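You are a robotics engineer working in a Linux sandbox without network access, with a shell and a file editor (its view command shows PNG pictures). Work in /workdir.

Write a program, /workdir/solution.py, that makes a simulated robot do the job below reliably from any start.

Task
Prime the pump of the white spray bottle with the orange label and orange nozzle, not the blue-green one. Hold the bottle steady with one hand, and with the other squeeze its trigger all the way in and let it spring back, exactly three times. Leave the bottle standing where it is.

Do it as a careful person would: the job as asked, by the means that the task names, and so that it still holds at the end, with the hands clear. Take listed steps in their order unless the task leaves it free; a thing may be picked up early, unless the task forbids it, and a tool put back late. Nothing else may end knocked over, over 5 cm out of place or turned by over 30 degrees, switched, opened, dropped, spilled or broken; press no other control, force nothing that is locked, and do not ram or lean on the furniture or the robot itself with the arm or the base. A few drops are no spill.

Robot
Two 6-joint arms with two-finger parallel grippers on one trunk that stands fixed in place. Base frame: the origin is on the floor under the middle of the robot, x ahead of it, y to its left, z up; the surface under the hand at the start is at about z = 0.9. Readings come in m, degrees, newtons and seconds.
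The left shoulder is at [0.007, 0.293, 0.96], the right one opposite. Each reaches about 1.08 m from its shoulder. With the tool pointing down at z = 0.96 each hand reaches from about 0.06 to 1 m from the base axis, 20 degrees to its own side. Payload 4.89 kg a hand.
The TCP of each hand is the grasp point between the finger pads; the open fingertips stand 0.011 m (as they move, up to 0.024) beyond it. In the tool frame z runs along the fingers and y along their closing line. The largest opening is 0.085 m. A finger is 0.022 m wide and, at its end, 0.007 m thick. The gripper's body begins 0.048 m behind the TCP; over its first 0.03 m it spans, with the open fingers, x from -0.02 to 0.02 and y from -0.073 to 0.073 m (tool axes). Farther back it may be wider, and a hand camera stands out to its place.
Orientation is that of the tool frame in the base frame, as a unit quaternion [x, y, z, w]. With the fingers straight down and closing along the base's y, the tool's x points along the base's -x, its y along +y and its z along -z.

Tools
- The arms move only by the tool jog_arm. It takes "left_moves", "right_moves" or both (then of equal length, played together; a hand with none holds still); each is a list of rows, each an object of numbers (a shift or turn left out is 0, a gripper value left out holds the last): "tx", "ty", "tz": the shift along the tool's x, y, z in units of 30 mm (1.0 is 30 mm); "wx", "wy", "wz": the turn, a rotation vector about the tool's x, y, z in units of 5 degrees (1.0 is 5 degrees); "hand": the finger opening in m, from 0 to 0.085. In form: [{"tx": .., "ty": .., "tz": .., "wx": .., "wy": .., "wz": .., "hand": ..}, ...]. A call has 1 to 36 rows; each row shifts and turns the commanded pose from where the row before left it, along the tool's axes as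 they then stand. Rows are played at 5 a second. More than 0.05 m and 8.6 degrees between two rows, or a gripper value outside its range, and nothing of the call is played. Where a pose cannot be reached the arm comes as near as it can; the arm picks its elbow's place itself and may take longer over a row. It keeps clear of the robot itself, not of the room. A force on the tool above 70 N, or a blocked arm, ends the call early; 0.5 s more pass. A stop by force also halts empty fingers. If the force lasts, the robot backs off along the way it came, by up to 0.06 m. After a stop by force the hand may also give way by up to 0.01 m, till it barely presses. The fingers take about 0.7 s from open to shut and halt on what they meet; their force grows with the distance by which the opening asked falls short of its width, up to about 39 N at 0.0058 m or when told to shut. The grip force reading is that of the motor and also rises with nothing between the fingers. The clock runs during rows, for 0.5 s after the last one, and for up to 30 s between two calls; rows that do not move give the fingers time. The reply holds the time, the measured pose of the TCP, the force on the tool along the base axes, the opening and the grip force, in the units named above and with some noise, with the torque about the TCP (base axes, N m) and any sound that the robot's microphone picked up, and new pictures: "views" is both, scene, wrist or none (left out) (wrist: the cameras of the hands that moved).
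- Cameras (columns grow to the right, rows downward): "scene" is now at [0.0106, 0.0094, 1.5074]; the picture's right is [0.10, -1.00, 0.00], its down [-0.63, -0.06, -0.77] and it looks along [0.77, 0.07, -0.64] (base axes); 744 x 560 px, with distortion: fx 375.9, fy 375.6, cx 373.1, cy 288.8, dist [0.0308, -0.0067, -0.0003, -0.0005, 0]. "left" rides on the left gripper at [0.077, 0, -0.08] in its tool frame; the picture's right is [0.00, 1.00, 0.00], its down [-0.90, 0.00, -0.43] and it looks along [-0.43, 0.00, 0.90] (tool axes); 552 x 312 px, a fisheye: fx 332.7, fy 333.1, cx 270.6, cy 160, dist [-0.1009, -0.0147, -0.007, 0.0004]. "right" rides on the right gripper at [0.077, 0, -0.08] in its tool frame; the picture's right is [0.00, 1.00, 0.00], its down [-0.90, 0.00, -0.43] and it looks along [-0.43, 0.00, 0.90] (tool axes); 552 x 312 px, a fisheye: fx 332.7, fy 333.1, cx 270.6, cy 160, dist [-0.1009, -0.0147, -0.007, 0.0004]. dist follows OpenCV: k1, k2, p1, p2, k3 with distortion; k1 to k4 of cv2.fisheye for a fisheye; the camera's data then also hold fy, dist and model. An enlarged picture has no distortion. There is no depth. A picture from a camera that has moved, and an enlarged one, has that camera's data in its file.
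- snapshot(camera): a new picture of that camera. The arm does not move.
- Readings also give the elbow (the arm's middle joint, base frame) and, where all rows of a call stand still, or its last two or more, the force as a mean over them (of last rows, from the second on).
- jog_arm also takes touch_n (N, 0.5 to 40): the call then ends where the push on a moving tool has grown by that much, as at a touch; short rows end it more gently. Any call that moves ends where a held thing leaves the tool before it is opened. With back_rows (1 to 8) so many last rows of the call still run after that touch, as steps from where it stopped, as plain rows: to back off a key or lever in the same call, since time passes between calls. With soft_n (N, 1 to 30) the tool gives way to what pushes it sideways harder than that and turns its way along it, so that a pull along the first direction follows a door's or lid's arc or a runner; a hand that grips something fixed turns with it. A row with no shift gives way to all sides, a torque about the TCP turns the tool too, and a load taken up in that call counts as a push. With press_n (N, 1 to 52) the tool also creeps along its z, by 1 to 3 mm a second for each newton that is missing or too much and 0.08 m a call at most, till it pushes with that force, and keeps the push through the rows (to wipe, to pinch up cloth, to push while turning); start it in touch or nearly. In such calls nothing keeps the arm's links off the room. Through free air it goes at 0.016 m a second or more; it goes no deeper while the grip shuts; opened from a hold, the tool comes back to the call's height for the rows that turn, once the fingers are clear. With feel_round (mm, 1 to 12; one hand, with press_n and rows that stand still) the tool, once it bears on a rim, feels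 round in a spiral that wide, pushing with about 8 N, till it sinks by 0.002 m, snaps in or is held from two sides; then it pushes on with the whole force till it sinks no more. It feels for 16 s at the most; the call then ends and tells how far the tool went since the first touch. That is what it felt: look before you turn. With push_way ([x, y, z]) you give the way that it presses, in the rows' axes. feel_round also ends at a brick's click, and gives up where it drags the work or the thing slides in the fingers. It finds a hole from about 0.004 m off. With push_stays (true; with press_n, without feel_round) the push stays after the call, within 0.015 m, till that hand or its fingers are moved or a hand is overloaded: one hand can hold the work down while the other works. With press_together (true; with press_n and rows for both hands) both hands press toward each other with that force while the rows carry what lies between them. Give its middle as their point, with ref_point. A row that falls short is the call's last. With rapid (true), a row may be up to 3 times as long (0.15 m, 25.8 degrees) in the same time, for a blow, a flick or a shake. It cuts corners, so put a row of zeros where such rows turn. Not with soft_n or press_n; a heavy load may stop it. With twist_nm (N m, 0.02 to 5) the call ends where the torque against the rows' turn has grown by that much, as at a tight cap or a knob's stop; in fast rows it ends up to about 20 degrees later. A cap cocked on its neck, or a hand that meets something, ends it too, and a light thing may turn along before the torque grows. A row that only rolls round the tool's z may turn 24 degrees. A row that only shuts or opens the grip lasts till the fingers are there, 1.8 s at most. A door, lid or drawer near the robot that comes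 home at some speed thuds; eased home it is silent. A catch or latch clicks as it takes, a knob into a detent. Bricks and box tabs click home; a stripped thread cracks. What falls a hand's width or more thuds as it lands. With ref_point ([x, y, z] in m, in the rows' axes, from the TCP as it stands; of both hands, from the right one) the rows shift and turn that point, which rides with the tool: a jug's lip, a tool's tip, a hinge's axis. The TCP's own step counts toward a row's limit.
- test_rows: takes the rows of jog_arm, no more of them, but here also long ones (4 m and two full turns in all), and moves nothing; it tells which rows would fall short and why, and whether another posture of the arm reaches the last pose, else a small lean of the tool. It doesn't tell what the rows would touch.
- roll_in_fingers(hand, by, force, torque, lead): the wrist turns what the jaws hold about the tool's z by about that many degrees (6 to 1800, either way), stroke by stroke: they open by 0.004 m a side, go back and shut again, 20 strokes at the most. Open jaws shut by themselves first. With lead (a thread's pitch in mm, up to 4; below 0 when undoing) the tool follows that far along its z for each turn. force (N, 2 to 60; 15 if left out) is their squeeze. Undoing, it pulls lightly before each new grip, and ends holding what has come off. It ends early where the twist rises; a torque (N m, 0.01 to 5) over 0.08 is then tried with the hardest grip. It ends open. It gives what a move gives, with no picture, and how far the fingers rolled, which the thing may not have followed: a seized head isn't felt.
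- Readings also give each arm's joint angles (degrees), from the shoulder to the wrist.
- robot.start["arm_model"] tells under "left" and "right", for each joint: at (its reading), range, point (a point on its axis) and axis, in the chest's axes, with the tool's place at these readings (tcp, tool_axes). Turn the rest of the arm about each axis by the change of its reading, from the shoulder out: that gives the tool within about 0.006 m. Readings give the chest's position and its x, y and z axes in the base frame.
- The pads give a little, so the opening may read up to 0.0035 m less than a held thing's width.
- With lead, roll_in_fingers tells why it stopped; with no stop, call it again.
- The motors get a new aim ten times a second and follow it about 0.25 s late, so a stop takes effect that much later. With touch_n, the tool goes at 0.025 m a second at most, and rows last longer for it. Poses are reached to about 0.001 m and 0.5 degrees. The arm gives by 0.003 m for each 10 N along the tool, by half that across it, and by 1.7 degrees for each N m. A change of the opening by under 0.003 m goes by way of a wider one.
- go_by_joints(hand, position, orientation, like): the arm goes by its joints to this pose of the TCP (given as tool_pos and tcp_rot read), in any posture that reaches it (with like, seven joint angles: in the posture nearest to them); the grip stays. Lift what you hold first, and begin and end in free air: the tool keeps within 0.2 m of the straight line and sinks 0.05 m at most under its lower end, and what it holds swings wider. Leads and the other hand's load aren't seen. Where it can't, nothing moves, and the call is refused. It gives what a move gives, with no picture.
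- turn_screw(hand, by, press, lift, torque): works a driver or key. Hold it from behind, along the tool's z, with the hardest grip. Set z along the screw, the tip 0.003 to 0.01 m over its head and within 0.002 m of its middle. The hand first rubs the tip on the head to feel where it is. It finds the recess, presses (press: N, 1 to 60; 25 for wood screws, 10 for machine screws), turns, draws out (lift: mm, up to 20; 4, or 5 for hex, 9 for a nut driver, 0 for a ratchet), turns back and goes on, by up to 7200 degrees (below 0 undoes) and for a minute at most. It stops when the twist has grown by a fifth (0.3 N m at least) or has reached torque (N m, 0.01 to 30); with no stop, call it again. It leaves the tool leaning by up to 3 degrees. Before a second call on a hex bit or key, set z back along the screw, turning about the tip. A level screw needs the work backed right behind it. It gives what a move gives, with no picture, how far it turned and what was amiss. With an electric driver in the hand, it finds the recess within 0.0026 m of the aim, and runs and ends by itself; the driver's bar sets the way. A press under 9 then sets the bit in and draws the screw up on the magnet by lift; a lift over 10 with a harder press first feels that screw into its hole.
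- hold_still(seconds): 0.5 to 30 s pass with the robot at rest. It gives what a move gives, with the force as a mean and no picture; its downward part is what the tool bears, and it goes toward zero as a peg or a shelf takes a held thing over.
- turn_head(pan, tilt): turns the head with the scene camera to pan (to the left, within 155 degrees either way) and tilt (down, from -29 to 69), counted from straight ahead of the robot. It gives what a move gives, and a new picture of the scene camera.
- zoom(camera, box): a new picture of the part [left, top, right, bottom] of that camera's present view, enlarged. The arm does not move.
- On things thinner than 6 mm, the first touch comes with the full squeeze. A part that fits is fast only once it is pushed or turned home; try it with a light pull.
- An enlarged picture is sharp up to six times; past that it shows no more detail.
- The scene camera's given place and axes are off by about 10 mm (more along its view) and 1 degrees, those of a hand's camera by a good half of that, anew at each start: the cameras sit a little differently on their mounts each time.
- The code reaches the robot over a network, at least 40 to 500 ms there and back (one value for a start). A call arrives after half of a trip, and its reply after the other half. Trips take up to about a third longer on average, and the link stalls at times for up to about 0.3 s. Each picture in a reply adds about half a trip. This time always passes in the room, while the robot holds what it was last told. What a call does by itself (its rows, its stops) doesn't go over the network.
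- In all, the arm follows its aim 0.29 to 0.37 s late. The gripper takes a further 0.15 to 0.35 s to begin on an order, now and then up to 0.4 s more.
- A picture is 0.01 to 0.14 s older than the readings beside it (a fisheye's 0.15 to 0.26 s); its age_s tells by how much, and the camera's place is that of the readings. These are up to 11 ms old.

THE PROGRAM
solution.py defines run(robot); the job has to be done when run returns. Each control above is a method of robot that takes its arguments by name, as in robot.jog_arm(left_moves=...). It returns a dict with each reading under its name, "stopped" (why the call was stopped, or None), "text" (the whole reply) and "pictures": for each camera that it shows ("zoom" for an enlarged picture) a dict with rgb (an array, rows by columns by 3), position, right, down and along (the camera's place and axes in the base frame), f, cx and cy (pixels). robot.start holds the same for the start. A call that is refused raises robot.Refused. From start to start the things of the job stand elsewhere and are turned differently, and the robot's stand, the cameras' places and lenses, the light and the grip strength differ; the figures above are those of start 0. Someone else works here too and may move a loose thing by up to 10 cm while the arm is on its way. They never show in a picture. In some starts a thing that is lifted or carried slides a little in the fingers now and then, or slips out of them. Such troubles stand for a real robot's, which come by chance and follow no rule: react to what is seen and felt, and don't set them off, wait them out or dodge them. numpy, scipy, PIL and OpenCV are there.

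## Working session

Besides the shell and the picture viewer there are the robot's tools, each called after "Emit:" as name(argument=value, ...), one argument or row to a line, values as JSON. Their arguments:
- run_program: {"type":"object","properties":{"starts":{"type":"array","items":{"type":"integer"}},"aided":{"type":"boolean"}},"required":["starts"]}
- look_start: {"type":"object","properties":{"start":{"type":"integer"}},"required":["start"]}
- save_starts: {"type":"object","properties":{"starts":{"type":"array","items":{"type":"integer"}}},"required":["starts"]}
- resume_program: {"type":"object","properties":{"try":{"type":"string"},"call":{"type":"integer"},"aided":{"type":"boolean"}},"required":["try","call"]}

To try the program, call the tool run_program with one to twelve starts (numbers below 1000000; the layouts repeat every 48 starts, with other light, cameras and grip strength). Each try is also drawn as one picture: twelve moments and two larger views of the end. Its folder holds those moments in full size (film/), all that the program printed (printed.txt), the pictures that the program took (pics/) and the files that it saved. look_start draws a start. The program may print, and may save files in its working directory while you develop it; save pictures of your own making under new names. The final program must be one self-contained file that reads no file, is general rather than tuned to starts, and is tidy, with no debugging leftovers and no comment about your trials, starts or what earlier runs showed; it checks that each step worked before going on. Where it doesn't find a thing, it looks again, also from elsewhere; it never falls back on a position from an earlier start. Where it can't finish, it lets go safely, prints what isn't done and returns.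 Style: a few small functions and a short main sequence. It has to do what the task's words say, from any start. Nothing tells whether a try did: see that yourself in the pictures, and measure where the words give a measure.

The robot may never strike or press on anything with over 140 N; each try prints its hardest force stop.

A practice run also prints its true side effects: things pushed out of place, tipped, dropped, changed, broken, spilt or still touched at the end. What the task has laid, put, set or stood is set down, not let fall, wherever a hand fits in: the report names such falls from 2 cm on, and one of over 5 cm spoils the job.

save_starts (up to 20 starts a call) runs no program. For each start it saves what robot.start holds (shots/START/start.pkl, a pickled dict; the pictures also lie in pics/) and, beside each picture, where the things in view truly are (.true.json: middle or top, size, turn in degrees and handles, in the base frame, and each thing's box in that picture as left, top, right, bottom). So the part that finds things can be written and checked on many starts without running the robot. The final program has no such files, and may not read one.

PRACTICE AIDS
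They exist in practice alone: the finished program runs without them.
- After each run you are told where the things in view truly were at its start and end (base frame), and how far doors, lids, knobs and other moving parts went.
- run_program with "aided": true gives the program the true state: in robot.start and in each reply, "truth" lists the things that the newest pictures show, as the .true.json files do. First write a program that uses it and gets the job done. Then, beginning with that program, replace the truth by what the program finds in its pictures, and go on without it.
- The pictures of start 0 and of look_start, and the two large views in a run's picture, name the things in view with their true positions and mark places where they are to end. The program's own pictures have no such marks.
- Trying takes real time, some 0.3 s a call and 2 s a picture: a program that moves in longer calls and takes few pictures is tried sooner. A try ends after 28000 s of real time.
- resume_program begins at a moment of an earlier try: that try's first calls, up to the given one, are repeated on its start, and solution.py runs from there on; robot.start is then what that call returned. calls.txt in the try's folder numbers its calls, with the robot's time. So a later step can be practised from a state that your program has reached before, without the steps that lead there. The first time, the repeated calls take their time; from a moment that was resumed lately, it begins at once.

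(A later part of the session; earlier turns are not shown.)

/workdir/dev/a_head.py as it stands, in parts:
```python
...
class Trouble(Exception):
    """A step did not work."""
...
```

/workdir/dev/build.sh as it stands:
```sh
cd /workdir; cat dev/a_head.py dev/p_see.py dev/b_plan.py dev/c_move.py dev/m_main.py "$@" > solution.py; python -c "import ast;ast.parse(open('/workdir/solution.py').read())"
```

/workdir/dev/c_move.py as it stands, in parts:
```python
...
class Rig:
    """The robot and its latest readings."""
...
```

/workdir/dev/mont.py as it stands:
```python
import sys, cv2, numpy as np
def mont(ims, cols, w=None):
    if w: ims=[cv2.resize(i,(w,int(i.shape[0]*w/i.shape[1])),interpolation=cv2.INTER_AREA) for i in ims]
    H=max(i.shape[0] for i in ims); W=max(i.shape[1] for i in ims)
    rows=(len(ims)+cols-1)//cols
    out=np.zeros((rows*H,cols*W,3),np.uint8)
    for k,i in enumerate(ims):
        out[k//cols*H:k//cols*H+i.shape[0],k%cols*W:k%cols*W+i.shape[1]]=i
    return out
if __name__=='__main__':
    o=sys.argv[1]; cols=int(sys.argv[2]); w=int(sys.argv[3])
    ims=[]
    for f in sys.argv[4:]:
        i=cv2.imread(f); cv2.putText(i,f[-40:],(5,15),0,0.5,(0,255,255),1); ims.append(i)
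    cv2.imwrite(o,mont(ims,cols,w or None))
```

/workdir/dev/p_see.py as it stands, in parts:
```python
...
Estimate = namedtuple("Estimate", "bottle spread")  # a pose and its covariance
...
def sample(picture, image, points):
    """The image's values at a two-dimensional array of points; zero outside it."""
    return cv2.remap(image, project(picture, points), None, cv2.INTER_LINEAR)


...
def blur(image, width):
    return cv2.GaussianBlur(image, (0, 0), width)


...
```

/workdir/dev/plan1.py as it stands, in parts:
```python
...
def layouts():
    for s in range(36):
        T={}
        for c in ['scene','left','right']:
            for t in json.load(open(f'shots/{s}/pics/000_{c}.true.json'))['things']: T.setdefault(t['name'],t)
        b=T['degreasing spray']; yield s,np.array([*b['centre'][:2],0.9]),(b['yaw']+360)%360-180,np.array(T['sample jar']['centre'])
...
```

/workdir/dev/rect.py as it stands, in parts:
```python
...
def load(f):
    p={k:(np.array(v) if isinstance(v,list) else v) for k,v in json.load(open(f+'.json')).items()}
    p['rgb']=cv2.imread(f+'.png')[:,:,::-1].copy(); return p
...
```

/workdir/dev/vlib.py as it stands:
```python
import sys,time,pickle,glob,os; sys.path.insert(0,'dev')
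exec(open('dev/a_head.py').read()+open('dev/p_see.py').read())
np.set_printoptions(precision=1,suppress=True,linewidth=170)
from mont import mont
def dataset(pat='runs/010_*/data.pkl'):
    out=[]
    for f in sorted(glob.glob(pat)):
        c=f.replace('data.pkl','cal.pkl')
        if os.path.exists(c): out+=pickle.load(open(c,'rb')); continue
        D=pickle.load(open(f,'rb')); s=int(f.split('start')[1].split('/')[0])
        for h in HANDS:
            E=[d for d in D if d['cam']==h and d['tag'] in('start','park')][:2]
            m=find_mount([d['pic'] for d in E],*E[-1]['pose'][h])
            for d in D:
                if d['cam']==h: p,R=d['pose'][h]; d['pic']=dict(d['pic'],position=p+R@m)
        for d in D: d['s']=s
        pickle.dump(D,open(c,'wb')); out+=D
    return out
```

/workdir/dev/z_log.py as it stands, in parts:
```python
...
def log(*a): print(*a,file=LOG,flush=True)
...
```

Emit:
run_program(
  starts=[116,57,58,69,77,83,60,71],
)

```text
start 116: the program ran to its end; ended at 128 s after 40 calls; force stops 0; side effects: none; picture: runs/013_start116/film.png
truly, at the start (base frame, m): degreasing spray middle [0.995, -0.098, 1.035], turned 92.0 degrees; degreasing spray trigger middle [0.996, -0.135, 1.125], turned to -0.0 degrees (shut 0.0, open 20.0); jar lid middle [0.755, -0.11, 0.979], turned -90.0 degrees; cardboard box middle [0.755, -0.285, 0.944], turned -95.0 degrees; sample jar middle [0.755, -0.11, 0.941], turned -90.0 degrees; cable tie middle [0.695, -0.453, 0.902], turned -90.0 degrees; cable tie middle [0.716, -0.453, 0.902], turned -87.0 degrees; cable tie middle [0.737, -0.453, 0.902], turned -84.0 degrees
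truly, at the end (base frame, m): degreasing spray middle [1.004, -0.102, 1.035], turned 110.0 degrees; degreasing spray trigger middle [1.016, -0.137, 1.125], turned to -0.0 degrees (shut 0.0, open 20.0); print button middle [0.853, 0.14, 0.976], slid to -0.0 (shut 0.0, open 0.002); printer lid middle [0.933, 0.17, 0.98], turned to -0.0 degrees (shut 0.0, open 105.0); jar lid middle [0.755, -0.11, 0.979], turned -90.0 degrees; cardboard box middle [0.755, -0.285, 0.944], turned -95.0 degrees; label printer middle [0.885, 0.17, 0.937], turned -90.0 degrees; label roll middle [0.965, 0.04, 0.929], turned 180.0 degrees; sample jar middle [0.755, -0.11, 0.941], turned -90.0 degrees; top middle fixings cabinet drawer middle [1.16, -0.31, 1.132], slid to 0.0 (shut 0.0, open 0.125); top left fixings cabinet drawer middle [1.16, -0.181, 1.132], slid to 0.0 (shut 0.0, open 0.125); cable tie middle [0.737, -0.453, 0.902], turned -84.0 degrees; cable tie middle [0.716, -0.453, 0.902], turned -87.0 degrees; middle middle fixings cabinet drawer middle [1.16, -0.31, 1.035], slid to 0.0 (shut 0.0, open 0.125); cable tie middle [0.695, -0.453, 0.902], turned -90.0 degrees; middle left fixings cabinet drawer middle [1.16, -0.181, 1.035], slid to 0.0 (shut 0.0, open 0.125)
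truly, parts that move: degreasing spray trigger turns from 0 (shut) to 20 (open) degrees: -0 at the start, -0 to 20 on the way, -0 at the end; print button slides from 0 (shut) to 2 (open) mm: -0 at the start, -0 to -0 on the way, -0 at the end; printer lid turns from 0 (shut) to 105 (open) degrees: -0 at the start, -0 to -0 on the way, -0 at the end; top left fixings cabinet drawer slides from 0 (shut) to 125 (open) mm: 0 at the start, 0 to 0 on the way, 0 at the end; middle left fixings cabinet drawer slides from 0 (shut) to 125 (open) mm: 0 at the start, 0 to 0 on the way, 0 at the end; right workbench drawer slides from 0 (shut) to 415 (open) mm: 0 at the start, 0 to 0 on the way, 0 at the end; bottom left fixings cabinet drawer slides from 0 (shut) to 125 (open) mm: 0 at the start, 0 to 0 on the way, 0 at the end; top middle fixings cabinet drawer slides from 0 (shut) to 125 (open) mm: 0 at the start, 0 to 0 on the way, 0 at the end
Done: 3 full strokes, and the bottle stands in its place.

start 57: the program ran to its end; ended at 112 s after 41 calls; force stops 0; side effects: none; picture: runs/013_start57/film.png
truly, at the start (base frame, m): degreasing spray middle [0.65, -0.004, 1.035], turned -11.0 degrees; degreasing spray trigger middle [0.614, 0.004, 1.125], turned to -0.0 degrees (shut 0.0, open 20.0); jar lid middle [0.755, -0.16, 0.979], turned -90.0 degrees; print button middle [0.803, 0.09, 0.976], slid to -0.0 (shut 0.0, open 0.002); cardboard box middle [0.755, -0.335, 0.944], turned -95.0 degrees; sample jar middle [0.755, -0.16, 0.941], turned -90.0 degrees; ink pad middle [0.785, 0.3, 0.908], turned -90.0 degrees; label printer middle [0.835, 0.12, 0.937], turned -90.0 degrees; cable tie middle [0.695, -0.503, 0.902], turned -90.0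 degrees; printer lid middle [0.883, 0.12, 0.98], turned to -0.0 degrees (shut 0.0, open 105.0); cable tie middle [0.716, -0.503, 0.902], turned -87.0 degrees; cable tie middle [0.737, -0.503, 0.902], turned -84.0 degrees
truly, at the end (base frame, m): degreasing spray middle [0.647, -0.004, 1.035], turned -14.0 degrees; degreasing spray trigger middle [0.611, 0.005, 1.125], turned to -0.0 degrees (shut 0.0, open 20.0); jar lid middle [0.755, -0.16, 0.979], turned -90.0 degrees; sample jar middle [0.755, -0.16, 0.941], turned -90.0 degrees; cardboard box middle [0.755, -0.335, 0.944], turned -95.0 degrees; print button middle [0.803, 0.09, 0.976], slid to -0.0 (shut 0.0, open 0.002); cable tie middle [0.695, -0.503, 0.902], turned -90.0 degrees; cable tie middle [0.716, -0.503, 0.902], turned -87.0 degrees; cable tie middle [0.737, -0.503, 0.902], turned -84.0 degrees; label roll middle [0.915, -0.01, 0.929], turned -180.0 degrees; right workbench drawer middle [0.803, -0.179, 0.778], slid to 0.0 (shut 0.0, open 0.415); label printer middle [0.835, 0.12, 0.937], turned -90.0 degrees
truly, parts that move: degreasing spray trigger turns from 0 (shut) to 20 (open) degrees: -0 at the start, -0 to 20 on the way, -0 at the end; print button slides from 0 (shut) to 2 (open) mm: -0 at the start, -0 to -0 on the way, -0 at the end; printer lid turns from 0 (shut) to 105 (open) degrees: -0 at the start, -0 to -0 on the way, -0 at the end; right workbench drawer slides from 0 (shut) to 415 (open) mm: 0 at the start, 0 to 0 on the way, 0 at the end
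Done: 3 full strokes, and the bottle stands in its place.

start 58: the program ran to its end; ended at 132 s after 44 calls; force stops 0; side effects: none; picture: runs/013_start58/film.png
truly, at the start (base frame, m): degreasing spray middle [0.889, -0.045, 1.035], turned -66.0 degrees; degreasing spray trigger middle [0.874, -0.011, 1.125], turned to -0.0 degrees (shut 0.0, open 20.0); ink pad middle [0.835, 0.3, 0.908], turned -90.0 degrees; print button middle [0.902, 0.09, 0.976], slid to -0.0 (shut 0.0, open 0.002); lot card middle [0.785, 0.48, 0.9], turned -88.0 degrees; label printer middle [0.934, 0.12, 0.937], turned -90.0 degrees; printer lid middle [0.982, 0.12, 0.98], turned to -0.0 degrees (shut 0.0, open 105.0); jar lid middle [0.805, -0.16, 0.979], turned -90.0 degrees; label roll middle [0.984, 0.12, 0.937], turned 180.0 degrees; rubber stamp middle [0.945, 0.45, 0.939], turned -90.0 degrees; cardboard box middle [0.805, -0.335, 0.944], turned -95.0 degrees
truly, at the end (base frame, m): degreasing spray middle [0.889, -0.044, 1.035], turned -65.0 degrees; degreasing spray trigger middle [0.873, -0.011, 1.125], turned to -0.0 degrees (shut 0.0, open 20.0); jar lid middle [0.805, -0.16, 0.979], turned -90.0 degrees; print button middle [0.902, 0.09, 0.976], slid to -0.0 (shut 0.0, open 0.002); sample jar middle [0.805, -0.16, 0.941], turned -90.0 degrees; printer lid middle [0.982, 0.12, 0.98], turned to -0.0 degrees (shut 0.0, open 105.0); label printer middle [0.934, 0.12, 0.937], turned -90.0 degrees; ink pad middle [0.835, 0.3, 0.908], turned -90.0 degrees; cardboard box middle [0.805, -0.335, 0.944], turned -95.0 degrees; label roll middle [1.014, -0.01, 0.929], turned -180.0 degrees; safety goggles middle [1.145, 0.28, 0.937], turned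 -90.0 degrees; right workbench drawer middle [0.853, -0.179, 0.778], slid to 0.0 (shut 0.0, open 0.415); rubber stamp middle [0.945, 0.45, 0.939], turned -90.0 degrees; lot card middle [0.785, 0.48, 0.9], turned -88.0 degrees; cable tie middle [0.745, -0.503, 0.902], turned -90.0 degrees
truly, parts that move: degreasing spray trigger turns from 0 (shut) to 20 (open) degrees: -0 at the start, -0 to 20 on the way, -0 at the end; print button slides from 0 (shut) to 2 (open) mm: -0 at the start, -0 to -0 on the way, -0 at the end; printer lid turns from 0 (shut) to 105 (open) degrees: -0 at the start, -0 to -0 on the way, -0 at the end; right workbench drawer slides from 0 (shut) to 415 (open) mm: 0 at the start, 0 to 0 on the way, 0 at the end; middle left fixings cabinet drawer slides from 0 (shut) to 125 (open) mm: 0 at the start, 0 to 0 on the way, 0 at the end; top left fixings cabinet drawer slides from 0 (shut) to 125 (open) mm: 0 at the start, 0 to 0 on the way, 0 at the end; bottom left fixings cabinet drawer slides from 0 (shut) to 125 (open) mm: 0 at the start, 0 to 0 on the way, 0 at the end
Done: 3 full strokes, and the bottle stands in its place.

start 69: the program ran to its end; ended at 122 s after 43 calls; force stops 0; side effects: none; picture: runs/013_start69/film.png
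truly, at the start (base frame, m): degreasing spray middle [0.671, -0.015, 1.035], turned -71.0 degrees; degreasing spray trigger middle [0.659, 0.02, 1.125], turned to -0.0 degrees (shut 0.0, open 20.0); jar lid middle [0.755, -0.16, 0.979], turned -90.0 degrees; sample jar middle [0.755, -0.16, 0.941], turned -90.0 degrees; ink pad middle [0.785, 0.3, 0.908], turned -90.0 degrees; cardboard box middle [0.755, -0.335, 0.944], turned -95.0 degrees; print button middle [0.852, 0.09, 0.976], slid to -0.0 (shut 0.0, open 0.002); lot card middle [0.735, 0.48, 0.9], turned -88.0 degrees; label printer middle [0.884, 0.12, 0.937], turned -90.0 degrees
truly, at the end (base frame, m): degreasing spray middle [0.669, -0.016, 1.035], turned -68.0 degrees; degreasing spray trigger middle [0.656, 0.019, 1.125], turned to -0.0 degrees (shut 0.0, open 20.0); jar lid middle [0.755, -0.16, 0.979], turned -90.0 degrees; print button middle [0.852, 0.09, 0.976], slid to -0.0 (shut 0.0, open 0.002); sample jar middle [0.755, -0.16, 0.941], turned -90.0 degrees; ink pad middle [0.785, 0.3, 0.908], turned -90.0 degrees; label printer middle [0.884, 0.12, 0.937], turned -90.0 degrees; printer lid middle [0.932, 0.12, 0.98], turned to -0.0 degrees (shut 0.0, open 105.0); cardboard box middle [0.755, -0.335, 0.944], turned -95.0 degrees; lot card middle [0.735, 0.48, 0.9], turned -88.0 degrees
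truly, parts that move: degreasing spray trigger turns from 0 (shut) to 20 (open) degrees: -0 at the start, -0 to 20 on the way, -0 at the end; print button slides from 0 (shut) to 2 (open) mm: -0 at the start, -0 to -0 on the way, -0 at the end; printer lid turns from 0 (shut) to 105 (open) degrees: -0 at the start, -0 to -0 on the way, -0 at the end; right workbench drawer slides from 0 (shut) to 415 (open) mm: 0 at the start, 0 to 0 on the way, 0 at the end
Done: 3 full strokes, and the bottle stands in its place.

start 77: the program ran to its end; ended at 117 s after 42 calls; force stops 0; side effects: none; picture: runs/013_start77/film.png
truly, at the start (base frame, m): degreasing spray middle [0.74, -0.04, 1.035], turned 61.0 degrees; degreasing spray trigger middle [0.722, -0.072, 1.125], turned to -0.0 degrees (shut 0.0, open 20.0); jar lid middle [0.755, -0.16, 0.979], turned -90.0 degrees; cardboard box middle [0.755, -0.335, 0.944], turned -95.0 degrees; sample jar middle [0.755, -0.16, 0.941], turned -90.0 degrees; cable tie middle [0.695, -0.503, 0.902], turned -90.0 degrees; cable tie middle [0.716, -0.503, 0.902], turned -87.0 degrees; cable tie middle [0.737, -0.503, 0.902], turned -84.0 degrees; ink pad middle [0.785, 0.3, 0.908], turned -90.0 degrees; print button middle [0.855, 0.09, 0.976], slid to -0.0 (shut 0.0, open 0.002); label printer middle [0.887, 0.12, 0.937], turned -90.0 degrees
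truly, at the end (base frame, m): degreasing spray middle [0.738, -0.039, 1.035], turned 59.0 degrees; degreasing spray trigger middle [0.719, -0.071, 1.125], turned to -0.0 degrees (shut 0.0, open 20.0); jar lid middle [0.755, -0.16, 0.979], turned -90.0 degrees; sample jar middle [0.755, -0.16, 0.941], turned -90.0 degrees; cardboard box middle [0.755, -0.335, 0.944], turned -95.0 degrees; print button middle [0.855, 0.09, 0.976], slid to -0.0 (shut 0.0, open 0.002); label printer middle [0.887, 0.12, 0.937], turned -90.0 degrees; cable tie middle [0.695, -0.503, 0.902], turned -90.0 degrees; ink pad middle [0.785, 0.3, 0.908], turned -90.0 degrees; cable tie middle [0.716, -0.503, 0.902], turned -87.0 degrees; cable tie middle [0.737, -0.503, 0.902], turned -84.0 degrees; printer lid middle [0.935, 0.12, 0.98], turned to -0.0 degrees (shut 0.0, open 105.0); right workbench drawer middle [0.803, -0.179, 0.778], slid to 0.0 (shut 0.0, open 0.415)
truly, parts that move: degreasing spray trigger turns from 0 (shut) to 20 (open) degrees: -0 at the start, -0 to 20 on the way, -0 at the end; print button slides from 0 (shut) to 2 (open) mm: -0 at the start, -0 to -0 on the way, -0 at the end; right workbench drawer slides from 0 (shut) to 415 (open) mm: 0 at the start, 0 to 0 on the way, 0 at the end; printer lid turns from 0 (shut) to 105 (open) degrees: -0 at the start, -0 to -0 on the way, -0 at the end
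Done: 3 full strokes, and the bottle stands in its place.

start 83: the program ran to its end; ended at 133 s after 42 calls; force stops 0; side effects: none; picture: runs/013_start83/film.png
truly, at the start (base frame, m): degreasing spray middle [0.653, 0.038, 1.035], turned -82.0 degrees; degreasing spray trigger middle [0.647, 0.074, 1.125], turned to -0.0 degrees (shut 0.0, open 20.0); ink pad middle [0.785, 0.35, 0.908], turned -90.0 degrees; lot card middle [0.735, 0.53, 0.9], turned -88.0 degrees; rubber stamp middle [0.895, 0.5, 0.939], turned -90.0 degrees; jar lid middle [0.755, -0.11, 0.979], turned -90.0 degrees; label printer middle [0.897, 0.17, 0.937], turned -90.0 degrees; printer lid middle [0.945, 0.17, 0.98], turned to -0.0 degrees (shut 0.0, open 105.0); steel base plate middle [0.725, 0.675, 0.91], turned 180.0 degrees; sample jar middle [0.755, -0.11, 0.941], turned -90.0 degrees; left workbench drawer middle [0.804, 0.529, 0.778], slid to 0.0 (shut 0.0, open 0.415)
truly, at the end (base frame, m): degreasing spray middle [0.654, 0.039, 1.035], turned -92.0 degrees; degreasing spray trigger middle [0.655, 0.075, 1.125], turned to -0.0 degrees (shut 0.0, open 20.0); jar lid middle [0.755, -0.11, 0.979], turned -90.0 degrees; sample jar middle [0.755, -0.11, 0.941], turned -90.0 degrees; cardboard box middle [0.755, -0.285, 0.944], turned -95.0 degrees; cable tie middle [0.695, -0.453, 0.902], turned -90.0 degrees; cable tie middle [0.716, -0.453, 0.902], turned -87.0 degrees; cable tie middle [0.737, -0.453, 0.902], turned -84.0 degrees
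truly, parts that move: degreasing spray trigger turns from 0 (shut) to 20 (open) degrees: -0 at the start, -0 to 20 on the way, -0 at the end; printer lid turns from 0 (shut) to 105 (open) degrees: -0 at the start, -0 to -0 on the way, -0 at the end; left workbench drawer slides from 0 (shut) to 415 (open) mm: 0 at the start, 0 to 0 on the way, 0 at the end; print button slides from 0 (shut) to 2 (open) mm: -0 at the start, -0 to -0 on the way, -0 at the end; right workbench drawer slides from 0 (shut) to 415 (open) mm: 0 at the start, 0 to 0 on the way, 0 at the end
Done: 3 full strokes, and the bottle stands in its place.

start 60: the program ran to its end; ended at 130 s after 43 calls; force stops 0; side effects: none; picture: runs/013_start60/film.png
truly, at the start (base frame, m): degreasing spray middle [0.606, -0.097, 1.035], turned -98.0 degrees; degreasing spray trigger middle [0.611, -0.06, 1.125], turned to -0.0 degrees (shut 0.0, open 20.0); cable tie middle [0.645, -0.503, 0.902], turned -90.0 degrees; cable tie middle [0.666, -0.503, 0.902], turned -87.0 degrees; cardboard box middle [0.705, -0.335, 0.944], turned -95.0 degrees; cable tie middle [0.687, -0.503, 0.902], turned -84.0 degrees; jar lid middle [0.705, -0.16, 0.979], turned -90.0 degrees; sample jar middle [0.705, -0.16, 0.941], turned -90.0 degrees; print button middle [0.812, 0.09, 0.976], slid to -0.0 (shut 0.0, open 0.002); ink pad middle [0.735, 0.3, 0.908], turned -90.0 degrees
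truly, at the end (base frame, m): degreasing spray middle [0.609, -0.097, 1.035], turned -101.0 degrees; degreasing spray trigger middle [0.617, -0.061, 1.125], turned to -0.0 degrees (shut 0.0, open 20.0); jar lid middle [0.705, -0.16, 0.979], turned -90.0 degrees; sample jar middle [0.705, -0.16, 0.941], turned -90.0 degrees; cardboard box middle [0.705, -0.335, 0.944], turned -95.0 degrees; cable tie middle [0.645, -0.503, 0.902], turned -90.0 degrees; cable tie middle [0.666, -0.503, 0.902], turned -87.0 degrees; print button middle [0.812, 0.09, 0.976], slid to -0.0 (shut 0.0, open 0.002); cable tie middle [0.687, -0.503, 0.902], turned -84.0 degrees
truly, parts that move: degreasing spray trigger turns from 0 (shut) to 20 (open) degrees: -0 at the start, -0 to 20 on the way, -0 at the end; print button slides from 0 (shut) to 2 (open) mm: -0 at the start, -0 to -0 on the way, -0 at the end; right workbench drawer slides from 0 (shut) to 415 (open) mm: 0 at the start, 0 to 0 on the way, 0 at the end; printer lid turns from 0 (shut) to 105 (open) degrees: -0 at the start, -0 to -0 on the way, -0 at the end
Done: 3 full strokes, and the bottle stands in its place.

start 71: the program ran to its end; ended at 115 s after 41 calls; force stops 0; side effects: none; picture: runs/013_start71/film.png
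truly, at the start (base frame, m): degreasing spray middle [0.855, -0.037, 1.035], turned -167.0 degrees; degreasing spray trigger middle [0.891, -0.029, 1.125], turned to -0.0 degrees (shut 0.0, open 20.0); jar lid middle [0.755, -0.16, 0.979], turned -90.0 degrees; cardboard box middle [0.755, -0.335, 0.944], turned -95.0 degrees; sample jar middle [0.755, -0.16, 0.941], turned -90.0 degrees; cable tie middle [0.695, -0.503, 0.902], turned -90.0 degrees; cable tie middle [0.716, -0.503, 0.902], turned -87.0 degrees; cable tie middle [0.737, -0.503, 0.902], turned -84.0 degrees
truly, at the end (base frame, m): degreasing spray middle [0.855, -0.035, 1.035], turned -160.0 degrees; degreasing spray trigger middle [0.889, -0.023, 1.125], turned to -0.0 degrees (shut 0.0, open 20.0); jar lid middle [0.755, -0.16, 0.979], turned -90.0 degrees; print button middle [0.853, 0.09, 0.976], slid to -0.0 (shut 0.0, open 0.002); printer lid middle [0.933, 0.12, 0.98], turned to -0.0 degrees (shut 0.0, open 105.0); label printer middle [0.885, 0.12, 0.937], turned -90.0 degrees; sample jar middle [0.755, -0.16, 0.941], turned -90.0 degrees; ink pad middle [0.785, 0.3, 0.908], turned -90.0 degrees; cardboard box middle [0.755, -0.335, 0.944], turned -95.0 degrees; label roll middle [0.965, -0.01, 0.929], turned 180.0 degrees; safety goggles middle [1.095, 0.28, 0.937], turned -90.0 degrees; rubber stamp middle [0.895, 0.45, 0.939], turned -90.0 degrees; right workbench drawer middle [0.803, -0.179, 0.778], slid to 0.0 (shut 0.0, open 0.415); lot card middle [0.735, 0.48, 0.9], turned -88.0 degrees; shop rag middle [1.113, 0.016, 0.9]; cable tie middle [0.695, -0.503, 0.902], turned -90.0 degrees
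truly, parts that move: degreasing spray trigger turns from 0 (shut) to 20 (open) degrees: -0 at the start, -0 to 20 on the way, -0 at the end; print button slides from 0 (shut) to 2 (open) mm: -0 at the start, -0 to -0 on the way, -0 at the end; right workbench drawer slides from 0 (shut) to 415 (open) mm: 0 at the start, 0 to 0 on the way, 0 at the end; printer lid turns from 0 (shut) to 105 (open) degrees: -0 at the start, -0 to -0 on the way, -0 at the end; middle left fixings cabinet drawer slides from 0 (shut) to 125 (open) mm: 0 at the start, 0 to 0 on the way, 0 at the end; top left fixings cabinet drawer slides from 0 (shut) to 125 (open) mm: 0 at the start, 0 to 0 on the way, 0 at the end; bottom left fixings cabinet drawer slides from 0 (shut) to 125 (open) mm: 0 at the start, 0 to 0 on the way, 0 at the end
Done: 3 full strokes, and the bottle stands in its place.
```

```bash
cd /workdir && cat > dev/stat.py <<'E'
import sys,glob,re,numpy as np
np.set_printoptions(precision=1,suppress=True,linewidth=170)
R=[];M=[];G=[];C=[]
for f in sorted(sum([glob.glob(f'runs/{p}_*/log.txt') for p in sys.argv[1:]],[])):
    t=open(f).read()
    for m in re.finditer(r'^    (\w+) (\[.*?\]|None) (\S+)',t,re.M):
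        if m[2]=='None': print(f,m[0]); continue
        v=np.array(m[2][1:-1].split(),float); R.append(v); M.append(m[3])
        if np.hypot(*v[:2])>14 or abs(v[3])>12 or m[3]!='[0.96]': print(f[5:18],m[1],v,m[3])
    for m in re.finditer(r'fingers \w+ 0.03 gap (\S+) grip (\S+) .* (\w+)$',t,re.M): G.append([float(m[1])*1000,float(m[2])]); C.append(m[3])
    if 'STOP' in t: print(f,re.findall('STOP.*',t))
R=np.array(R); print(len(R),'rms',R.std(0),'strokes',len(C),C.count('True'),np.min(G,0),np.max(G,0))
E
python dev/stat.py 011 012 013; cat > /tmp/teal.py <<'E'
import sys; sys.path.insert(0,'dev')
from vlib import *
import plan1
out=[]
for s,o,noz,j in plan1.layouts():
    p=pickle.load(open(f'shots/{s}/start.pkl','rb'))['pictures']['scene']
    hsv=cv2.cvtColor(p['rgb'],cv2.COLOR_RGB2HSV); m=((hsv[...,0]>78)&(hsv[...,0]<96)&(hsv[...,1]>120)&(hsv[...,2]>50)).astype(np.float32)
    grid=np.dstack(np.meshgrid(np.arange(0.4,1.4,0.005),np.arange(-0.9,1.1,0.005),0.95))
    sc=blur(sample(p,m,grid),4); k=np.unravel_index(sc.argmax(),sc.shape)
    if sc.max()>.15: out.append((s,*np.round(grid[k][:2]-j[:2],2).tolist()))
print(out)
E
python /tmp/teal.py
```

```text
011_start20/l left [ 14.4 -12.6  -3.6   3.7] [0.96]
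012_start49/l left [-14.3   2.9   1.5  -1. ] [0.96]
012_start68/l right [  0.9 -11.4  -1.2  14.9] [0.96]
012_start68/l left [ 34.  -39.3  -1.    3.6] [0.96]
012_start76/l left [-5.9  6.1  3.4  1. ] [0.93]
013_start116/ left [ 36.7 -37.7   0.4  11.7] [0.96]
013_start116/ right [ 6.9 -4.5 -2.6 13.5] [0.96]
138 rms [5.4 5.5 1.7 3.3] strokes 42 42 [42.3 18.6] [51.5 41.3]
[(0, 0.34, 0.96), (1, 0.28, 0.88), (2, 0.34, 0.97), (4, 0.32, 0.93), (5, 0.25, 0.89), (8, 0.38, 0.99), (10, 0.37, 1.0), (11, 0.34, 0.92), (13, 0.27, 0.93), (15, 0.33, 0.96), (17, 0.3, 0.94), (18, 0.3, 0.92), (20, 0.37, 1.01), (21, 0.33, 1.0), (23, 0.36, 0.94), (24, 0.35, 0.99), (25, 0.24, 0.88), (27, 0.31, 0.93), (29, 0.33, 0.93), (31, 0.28, 0.92), (32, 0.69, 1.19)]
```

```bash
cd /workdir && cat > dev/z_fault.py <<'E'


# ---- dev fault injection
N={}
def nth(k): N[k]=N.get(k,0)+1; return N[k]
_search,_survey2,_again2,_advance,_fingers2=search,survey,look_again,advance,set_fingers
def search(p): return None if nth('search')<=3 else _search(p)
def survey(rig):
    k=_survey2(rig)
    return Estimate(k.bottle+[-0.05,0.05,0,0.5],k.spread) if nth('survey')==1 else k
def look_again(rig,known,hands,turn=0.02):
    if rig.trails and nth('again')==1: raise Trouble('injected: moved')
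    return _again2(rig,known,hands,turn)
def advance(rig,g,b,back):
    if g.job=='squeeze' and back==0 and nth('in')==1: back=0.055
    _advance(rig,g,b,back)
_grips=Rig.grips
def grips(self,h,a,b): return False if self.strokes==1 and nth('grips')==1 else _grips(self,h,a,b)
Rig.grips=grips
E
sh dev/build.sh dev/z_log.py dev/z_fault.py
```

```text
(no output)
```

Emit:
run_program(
  starts=[108,50,78],
)

```text
start 108: the program ran to its end; ended at 398 s after 145 calls; force stops 0; side effects: none; picture: runs/014_start108/film.png
truly, at the start (base frame, m): degreasing spray middle [0.606, -0.097, 1.035], turned -98.0 degrees; degreasing spray trigger middle [0.611, -0.06, 1.125], turned to -0.0 degrees (shut 0.0, open 20.0); cardboard box middle [0.705, -0.335, 0.944], turned -95.0 degrees; jar lid middle [0.705, -0.16, 0.979], turned -90.0 degrees; cable tie middle [0.645, -0.503, 0.902], turned -90.0 degrees; cable tie middle [0.666, -0.503, 0.902], turned -87.0 degrees; print button middle [0.812, 0.09, 0.976], slid to -0.0 (shut 0.0, open 0.002); cable tie middle [0.687, -0.503, 0.902], turned -84.0 degrees; sample jar middle [0.705, -0.16, 0.941], turned -90.0 degrees; ink pad middle [0.735, 0.3, 0.908], turned -90.0 degrees
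truly, at the end (base frame, m): degreasing spray middle [0.608, -0.092, 1.035], turned -99.0 degrees; degreasing spray trigger middle [0.613, -0.056, 1.125], turned to -0.0 degrees (shut 0.0, open 20.0); jar lid middle [0.705, -0.16, 0.979], turned -90.0 degrees; sample jar middle [0.705, -0.16, 0.941], turned -90.0 degrees; cardboard box middle [0.705, -0.335, 0.944], turned -95.0 degrees; cable tie middle [0.645, -0.503, 0.902], turned -90.0 degrees; print button middle [0.812, 0.09, 0.976], slid to -0.0 (shut 0.0, open 0.002); cable tie middle [0.666, -0.503, 0.902], turned -87.0 degrees; cable tie middle [0.687, -0.503, 0.902], turned -84.0 degrees
truly, parts that move: degreasing spray trigger turns from 0 (shut) to 20 (open) degrees: -0 at the start, -0 to 20 on the way, -0 at the end; print button slides from 0 (shut) to 2 (open) mm: -0 at the start, -0 to -0 on the way, -0 at the end; right workbench drawer slides from 0 (shut) to 415 (open) mm: 0 at the start, 0 to 0 on the way, 0 at the end; printer lid turns from 0 (shut) to 105 (open) degrees: -0 at the start, -0 to -0 on the way, -0 at the end
Beginning again: the bottle does not stand as it was seen.
Beginning again: injected: moved.
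Beginning again: the trigger did not go all the way in.
Beginning again: the bottle is no longer held.
Done: 3 full strokes, and the bottle stands in its place.

start 50: the program ran to its end; ended at 418 s after 146 calls; force stops 0; side effects: none; picture: runs/014_start50/film.png
truly, at the start (base frame, m): degreasing spray middle [0.87, -0.135, 1.035], turned -25.0 degrees; degreasing spray trigger middle [0.836, -0.12, 1.125], turned to -0.0 degrees (shut 0.0, open 20.0); jar lid middle [0.755, -0.16, 0.979], turned -90.0 degrees; cardboard box middle [0.755, -0.335, 0.944], turned -95.0 degrees; cable tie middle [0.695, -0.503, 0.902], turned -90.0 degrees; sample jar middle [0.755, -0.16, 0.941], turned -90.0 degrees; cable tie middle [0.716, -0.503, 0.902], turned -87.0 degrees; cable tie middle [0.737, -0.503, 0.902], turned -84.0 degrees
truly, at the end (base frame, m): degreasing spray middle [0.868, -0.133, 1.035], turned -27.0 degrees; degreasing spray trigger middle [0.835, -0.116, 1.125], turned to -0.0 degrees (shut 0.0, open 20.0); jar lid middle [0.755, -0.16, 0.979], turned -90.0 degrees; cardboard box middle [0.755, -0.335, 0.944], turned -95.0 degrees; sample jar middle [0.755, -0.16, 0.941], turned -90.0 degrees; print button middle [0.851, 0.09, 0.976], slid to -0.0 (shut 0.0, open 0.002); cable tie middle [0.716, -0.503, 0.902], turned -87.0 degrees; cable tie middle [0.695, -0.503, 0.902], turned -90.0 degrees; label printer middle [0.883, 0.12, 0.937], turned -90.0 degrees; printer lid middle [0.931, 0.12, 0.98], turned to -0.0 degrees (shut 0.0, open 105.0); label roll middle [0.963, -0.01, 0.929], turned -180.0 degrees; top middle fixings cabinet drawer middle [1.16, -0.36, 1.132], slid to 0.0 (shut 0.0, open 0.125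); top left fixings cabinet drawer middle [1.16, -0.231, 1.132], slid to 0.0 (shut 0.0, open 0.125); right workbench drawer middle [0.803, -0.179, 0.778], slid to 0.0 (shut 0.0, open 0.415); middle middle fixings cabinet drawer middle [1.16, -0.36, 1.035], slid to 0.0 (shut 0.0, open 0.125); middle left fixings cabinet drawer middle [1.16, -0.231, 1.035], slid to 0.0 (shut 0.0, open 0.125)
truly, parts that move: degreasing spray trigger turns from 0 (shut) to 20 (open) degrees: -0 at the start, -0 to 20 on the way, -0 at the end; print button slides from 0 (shut) to 2 (open) mm: -0 at the start, -0 to -0 on the way, -0 at the end; printer lid turns from 0 (shut) to 105 (open) degrees: -0 at the start, -0 to -0 on the way, -0 at the end; right workbench drawer slides from 0 (shut) to 415 (open) mm: 0 at the start, 0 to 0 on the way, 0 at the end; top middle fixings cabinet drawer slides from 0 (shut) to 125 (open) mm: 0 at the start, 0 to 0 on the way, 0 at the end; top left fixings cabinet drawer slides from 0 (shut) to 125 (open) mm: 0 at the start, 0 to 0 on the way, 0 at the end; middle middle fixings cabinet drawer slides from 0 (shut) to 125 (open) mm: 0 at the start, 0 to 0 on the way, 0 at the end; middle left fixings cabinet drawer slides from 0 (shut) to 125 (open) mm: 0 at the start, 0 to 0 on the way, 0 at the end
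Beginning again: the bottle does not stand as it was seen.
Beginning again: injected: moved.
Beginning again: the trigger did not go all the way in.
Beginning again: the bottle is no longer held.
Done: 3 full strokes, and the bottle stands in its place.

start 78: the program ran to its end; ended at 423 s after 146 calls; force stops 0; side effects: none; picture: runs/014_start78/film.png
truly, at the start (base frame, m): degreasing spray middle [0.883, -0.141, 1.035], turned 127.0 degrees; degreasing spray trigger middle [0.905, -0.17, 1.125], turned to -0.0 degrees (shut 0.0, open 20.0); jar lid middle [0.705, -0.16, 0.979], turned -90.0 degrees; cardboard box middle [0.705, -0.335, 0.944], turned -95.0 degrees; sample jar middle [0.705, -0.16, 0.941], turned -90.0 degrees; cable tie middle [0.645, -0.503, 0.902], turned -90.0 degrees; cable tie middle [0.666, -0.503, 0.902], turned -87.0 degrees; cable tie middle [0.687, -0.503, 0.902], turned -84.0 degrees; print button middle [0.818, 0.09, 0.976], slid to -0.0 (shut 0.0, open 0.002); ink pad middle [0.735, 0.3, 0.908], turned -90.0 degrees
truly, at the end (base frame, m): degreasing spray middle [0.884, -0.143, 1.035], turned 128.0 degrees; degreasing spray trigger middle [0.907, -0.171, 1.125], turned to -0.0 degrees (shut 0.0, open 20.0); jar lid middle [0.705, -0.16, 0.979], turned -90.0 degrees; print button middle [0.818, 0.09, 0.976], slid to -0.0 (shut 0.0, open 0.002); cardboard box middle [0.705, -0.335, 0.944], turned -95.0 degrees; sample jar middle [0.705, -0.16, 0.941], turned -90.0 degrees; printer lid middle [0.898, 0.12, 0.98], turned to -0.0 degrees (shut 0.0, open 105.0); label printer middle [0.85, 0.12, 0.937], turned -90.0 degrees; label roll middle [0.93, -0.01, 0.929], turned -180.0 degrees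; cable tie middle [0.687, -0.503, 0.902], turned -84.0 degrees; cable tie middle [0.666, -0.503, 0.902], turned -87.0 degrees; cable tie middle [0.645, -0.503, 0.902], turned -90.0 degrees; top left fixings cabinet drawer middle [1.11, -0.231, 1.132], slid to 0.0 (shut 0.0, open 0.125); ink pad middle [0.735, 0.3, 0.908], turned -90.0 degrees; top middle fixings cabinet drawer middle [1.11, -0.36, 1.132], slid to 0.0 (shut 0.0, open 0.125); right workbench drawer middle [0.753, -0.179, 0.778], slid to 0.0 (shut 0.0, open 0.415)
truly, parts that move: degreasing spray trigger turns from 0 (shut) to 20 (open) degrees: -0 at the start, -0 to 20 on the way, -0 at the end; print button slides from 0 (shut) to 2 (open) mm: -0 at the start, -0 to -0 on the way, -0 at the end; printer lid turns from 0 (shut) to 105 (open) degrees: -0 at the start, -0 to -0 on the way, -0 at the end; right workbench drawer slides from 0 (shut) to 415 (open) mm: 0 at the start, 0 to 0 on the way, 0 at the end; top left fixings cabinet drawer slides from 0 (shut) to 125 (open) mm: 0 at the start, 0 to 0 on the way, 0 at the end; top middle fixings cabinet drawer slides from 0 (shut) to 125 (open) mm: 0 at the start, 0 to 0 on the way, 0 at the end; middle left fixings cabinet drawer slides from 0 (shut) to 125 (open) mm: 0 at the start, 0 to 0 on the way, 0 at the end; middle middle fixings cabinet drawer slides from 0 (shut) to 125 (open) mm: 0 at the start, 0 to 0 on the way, 0 at the end
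Beginning again: the bottle does not stand as it was seen.
Beginning again: injected: moved.
Beginning again: the trigger did not go all the way in.
Beginning again: the bottle is no longer held.
Done: 3 full strokes, and the bottle stands in its place.
```

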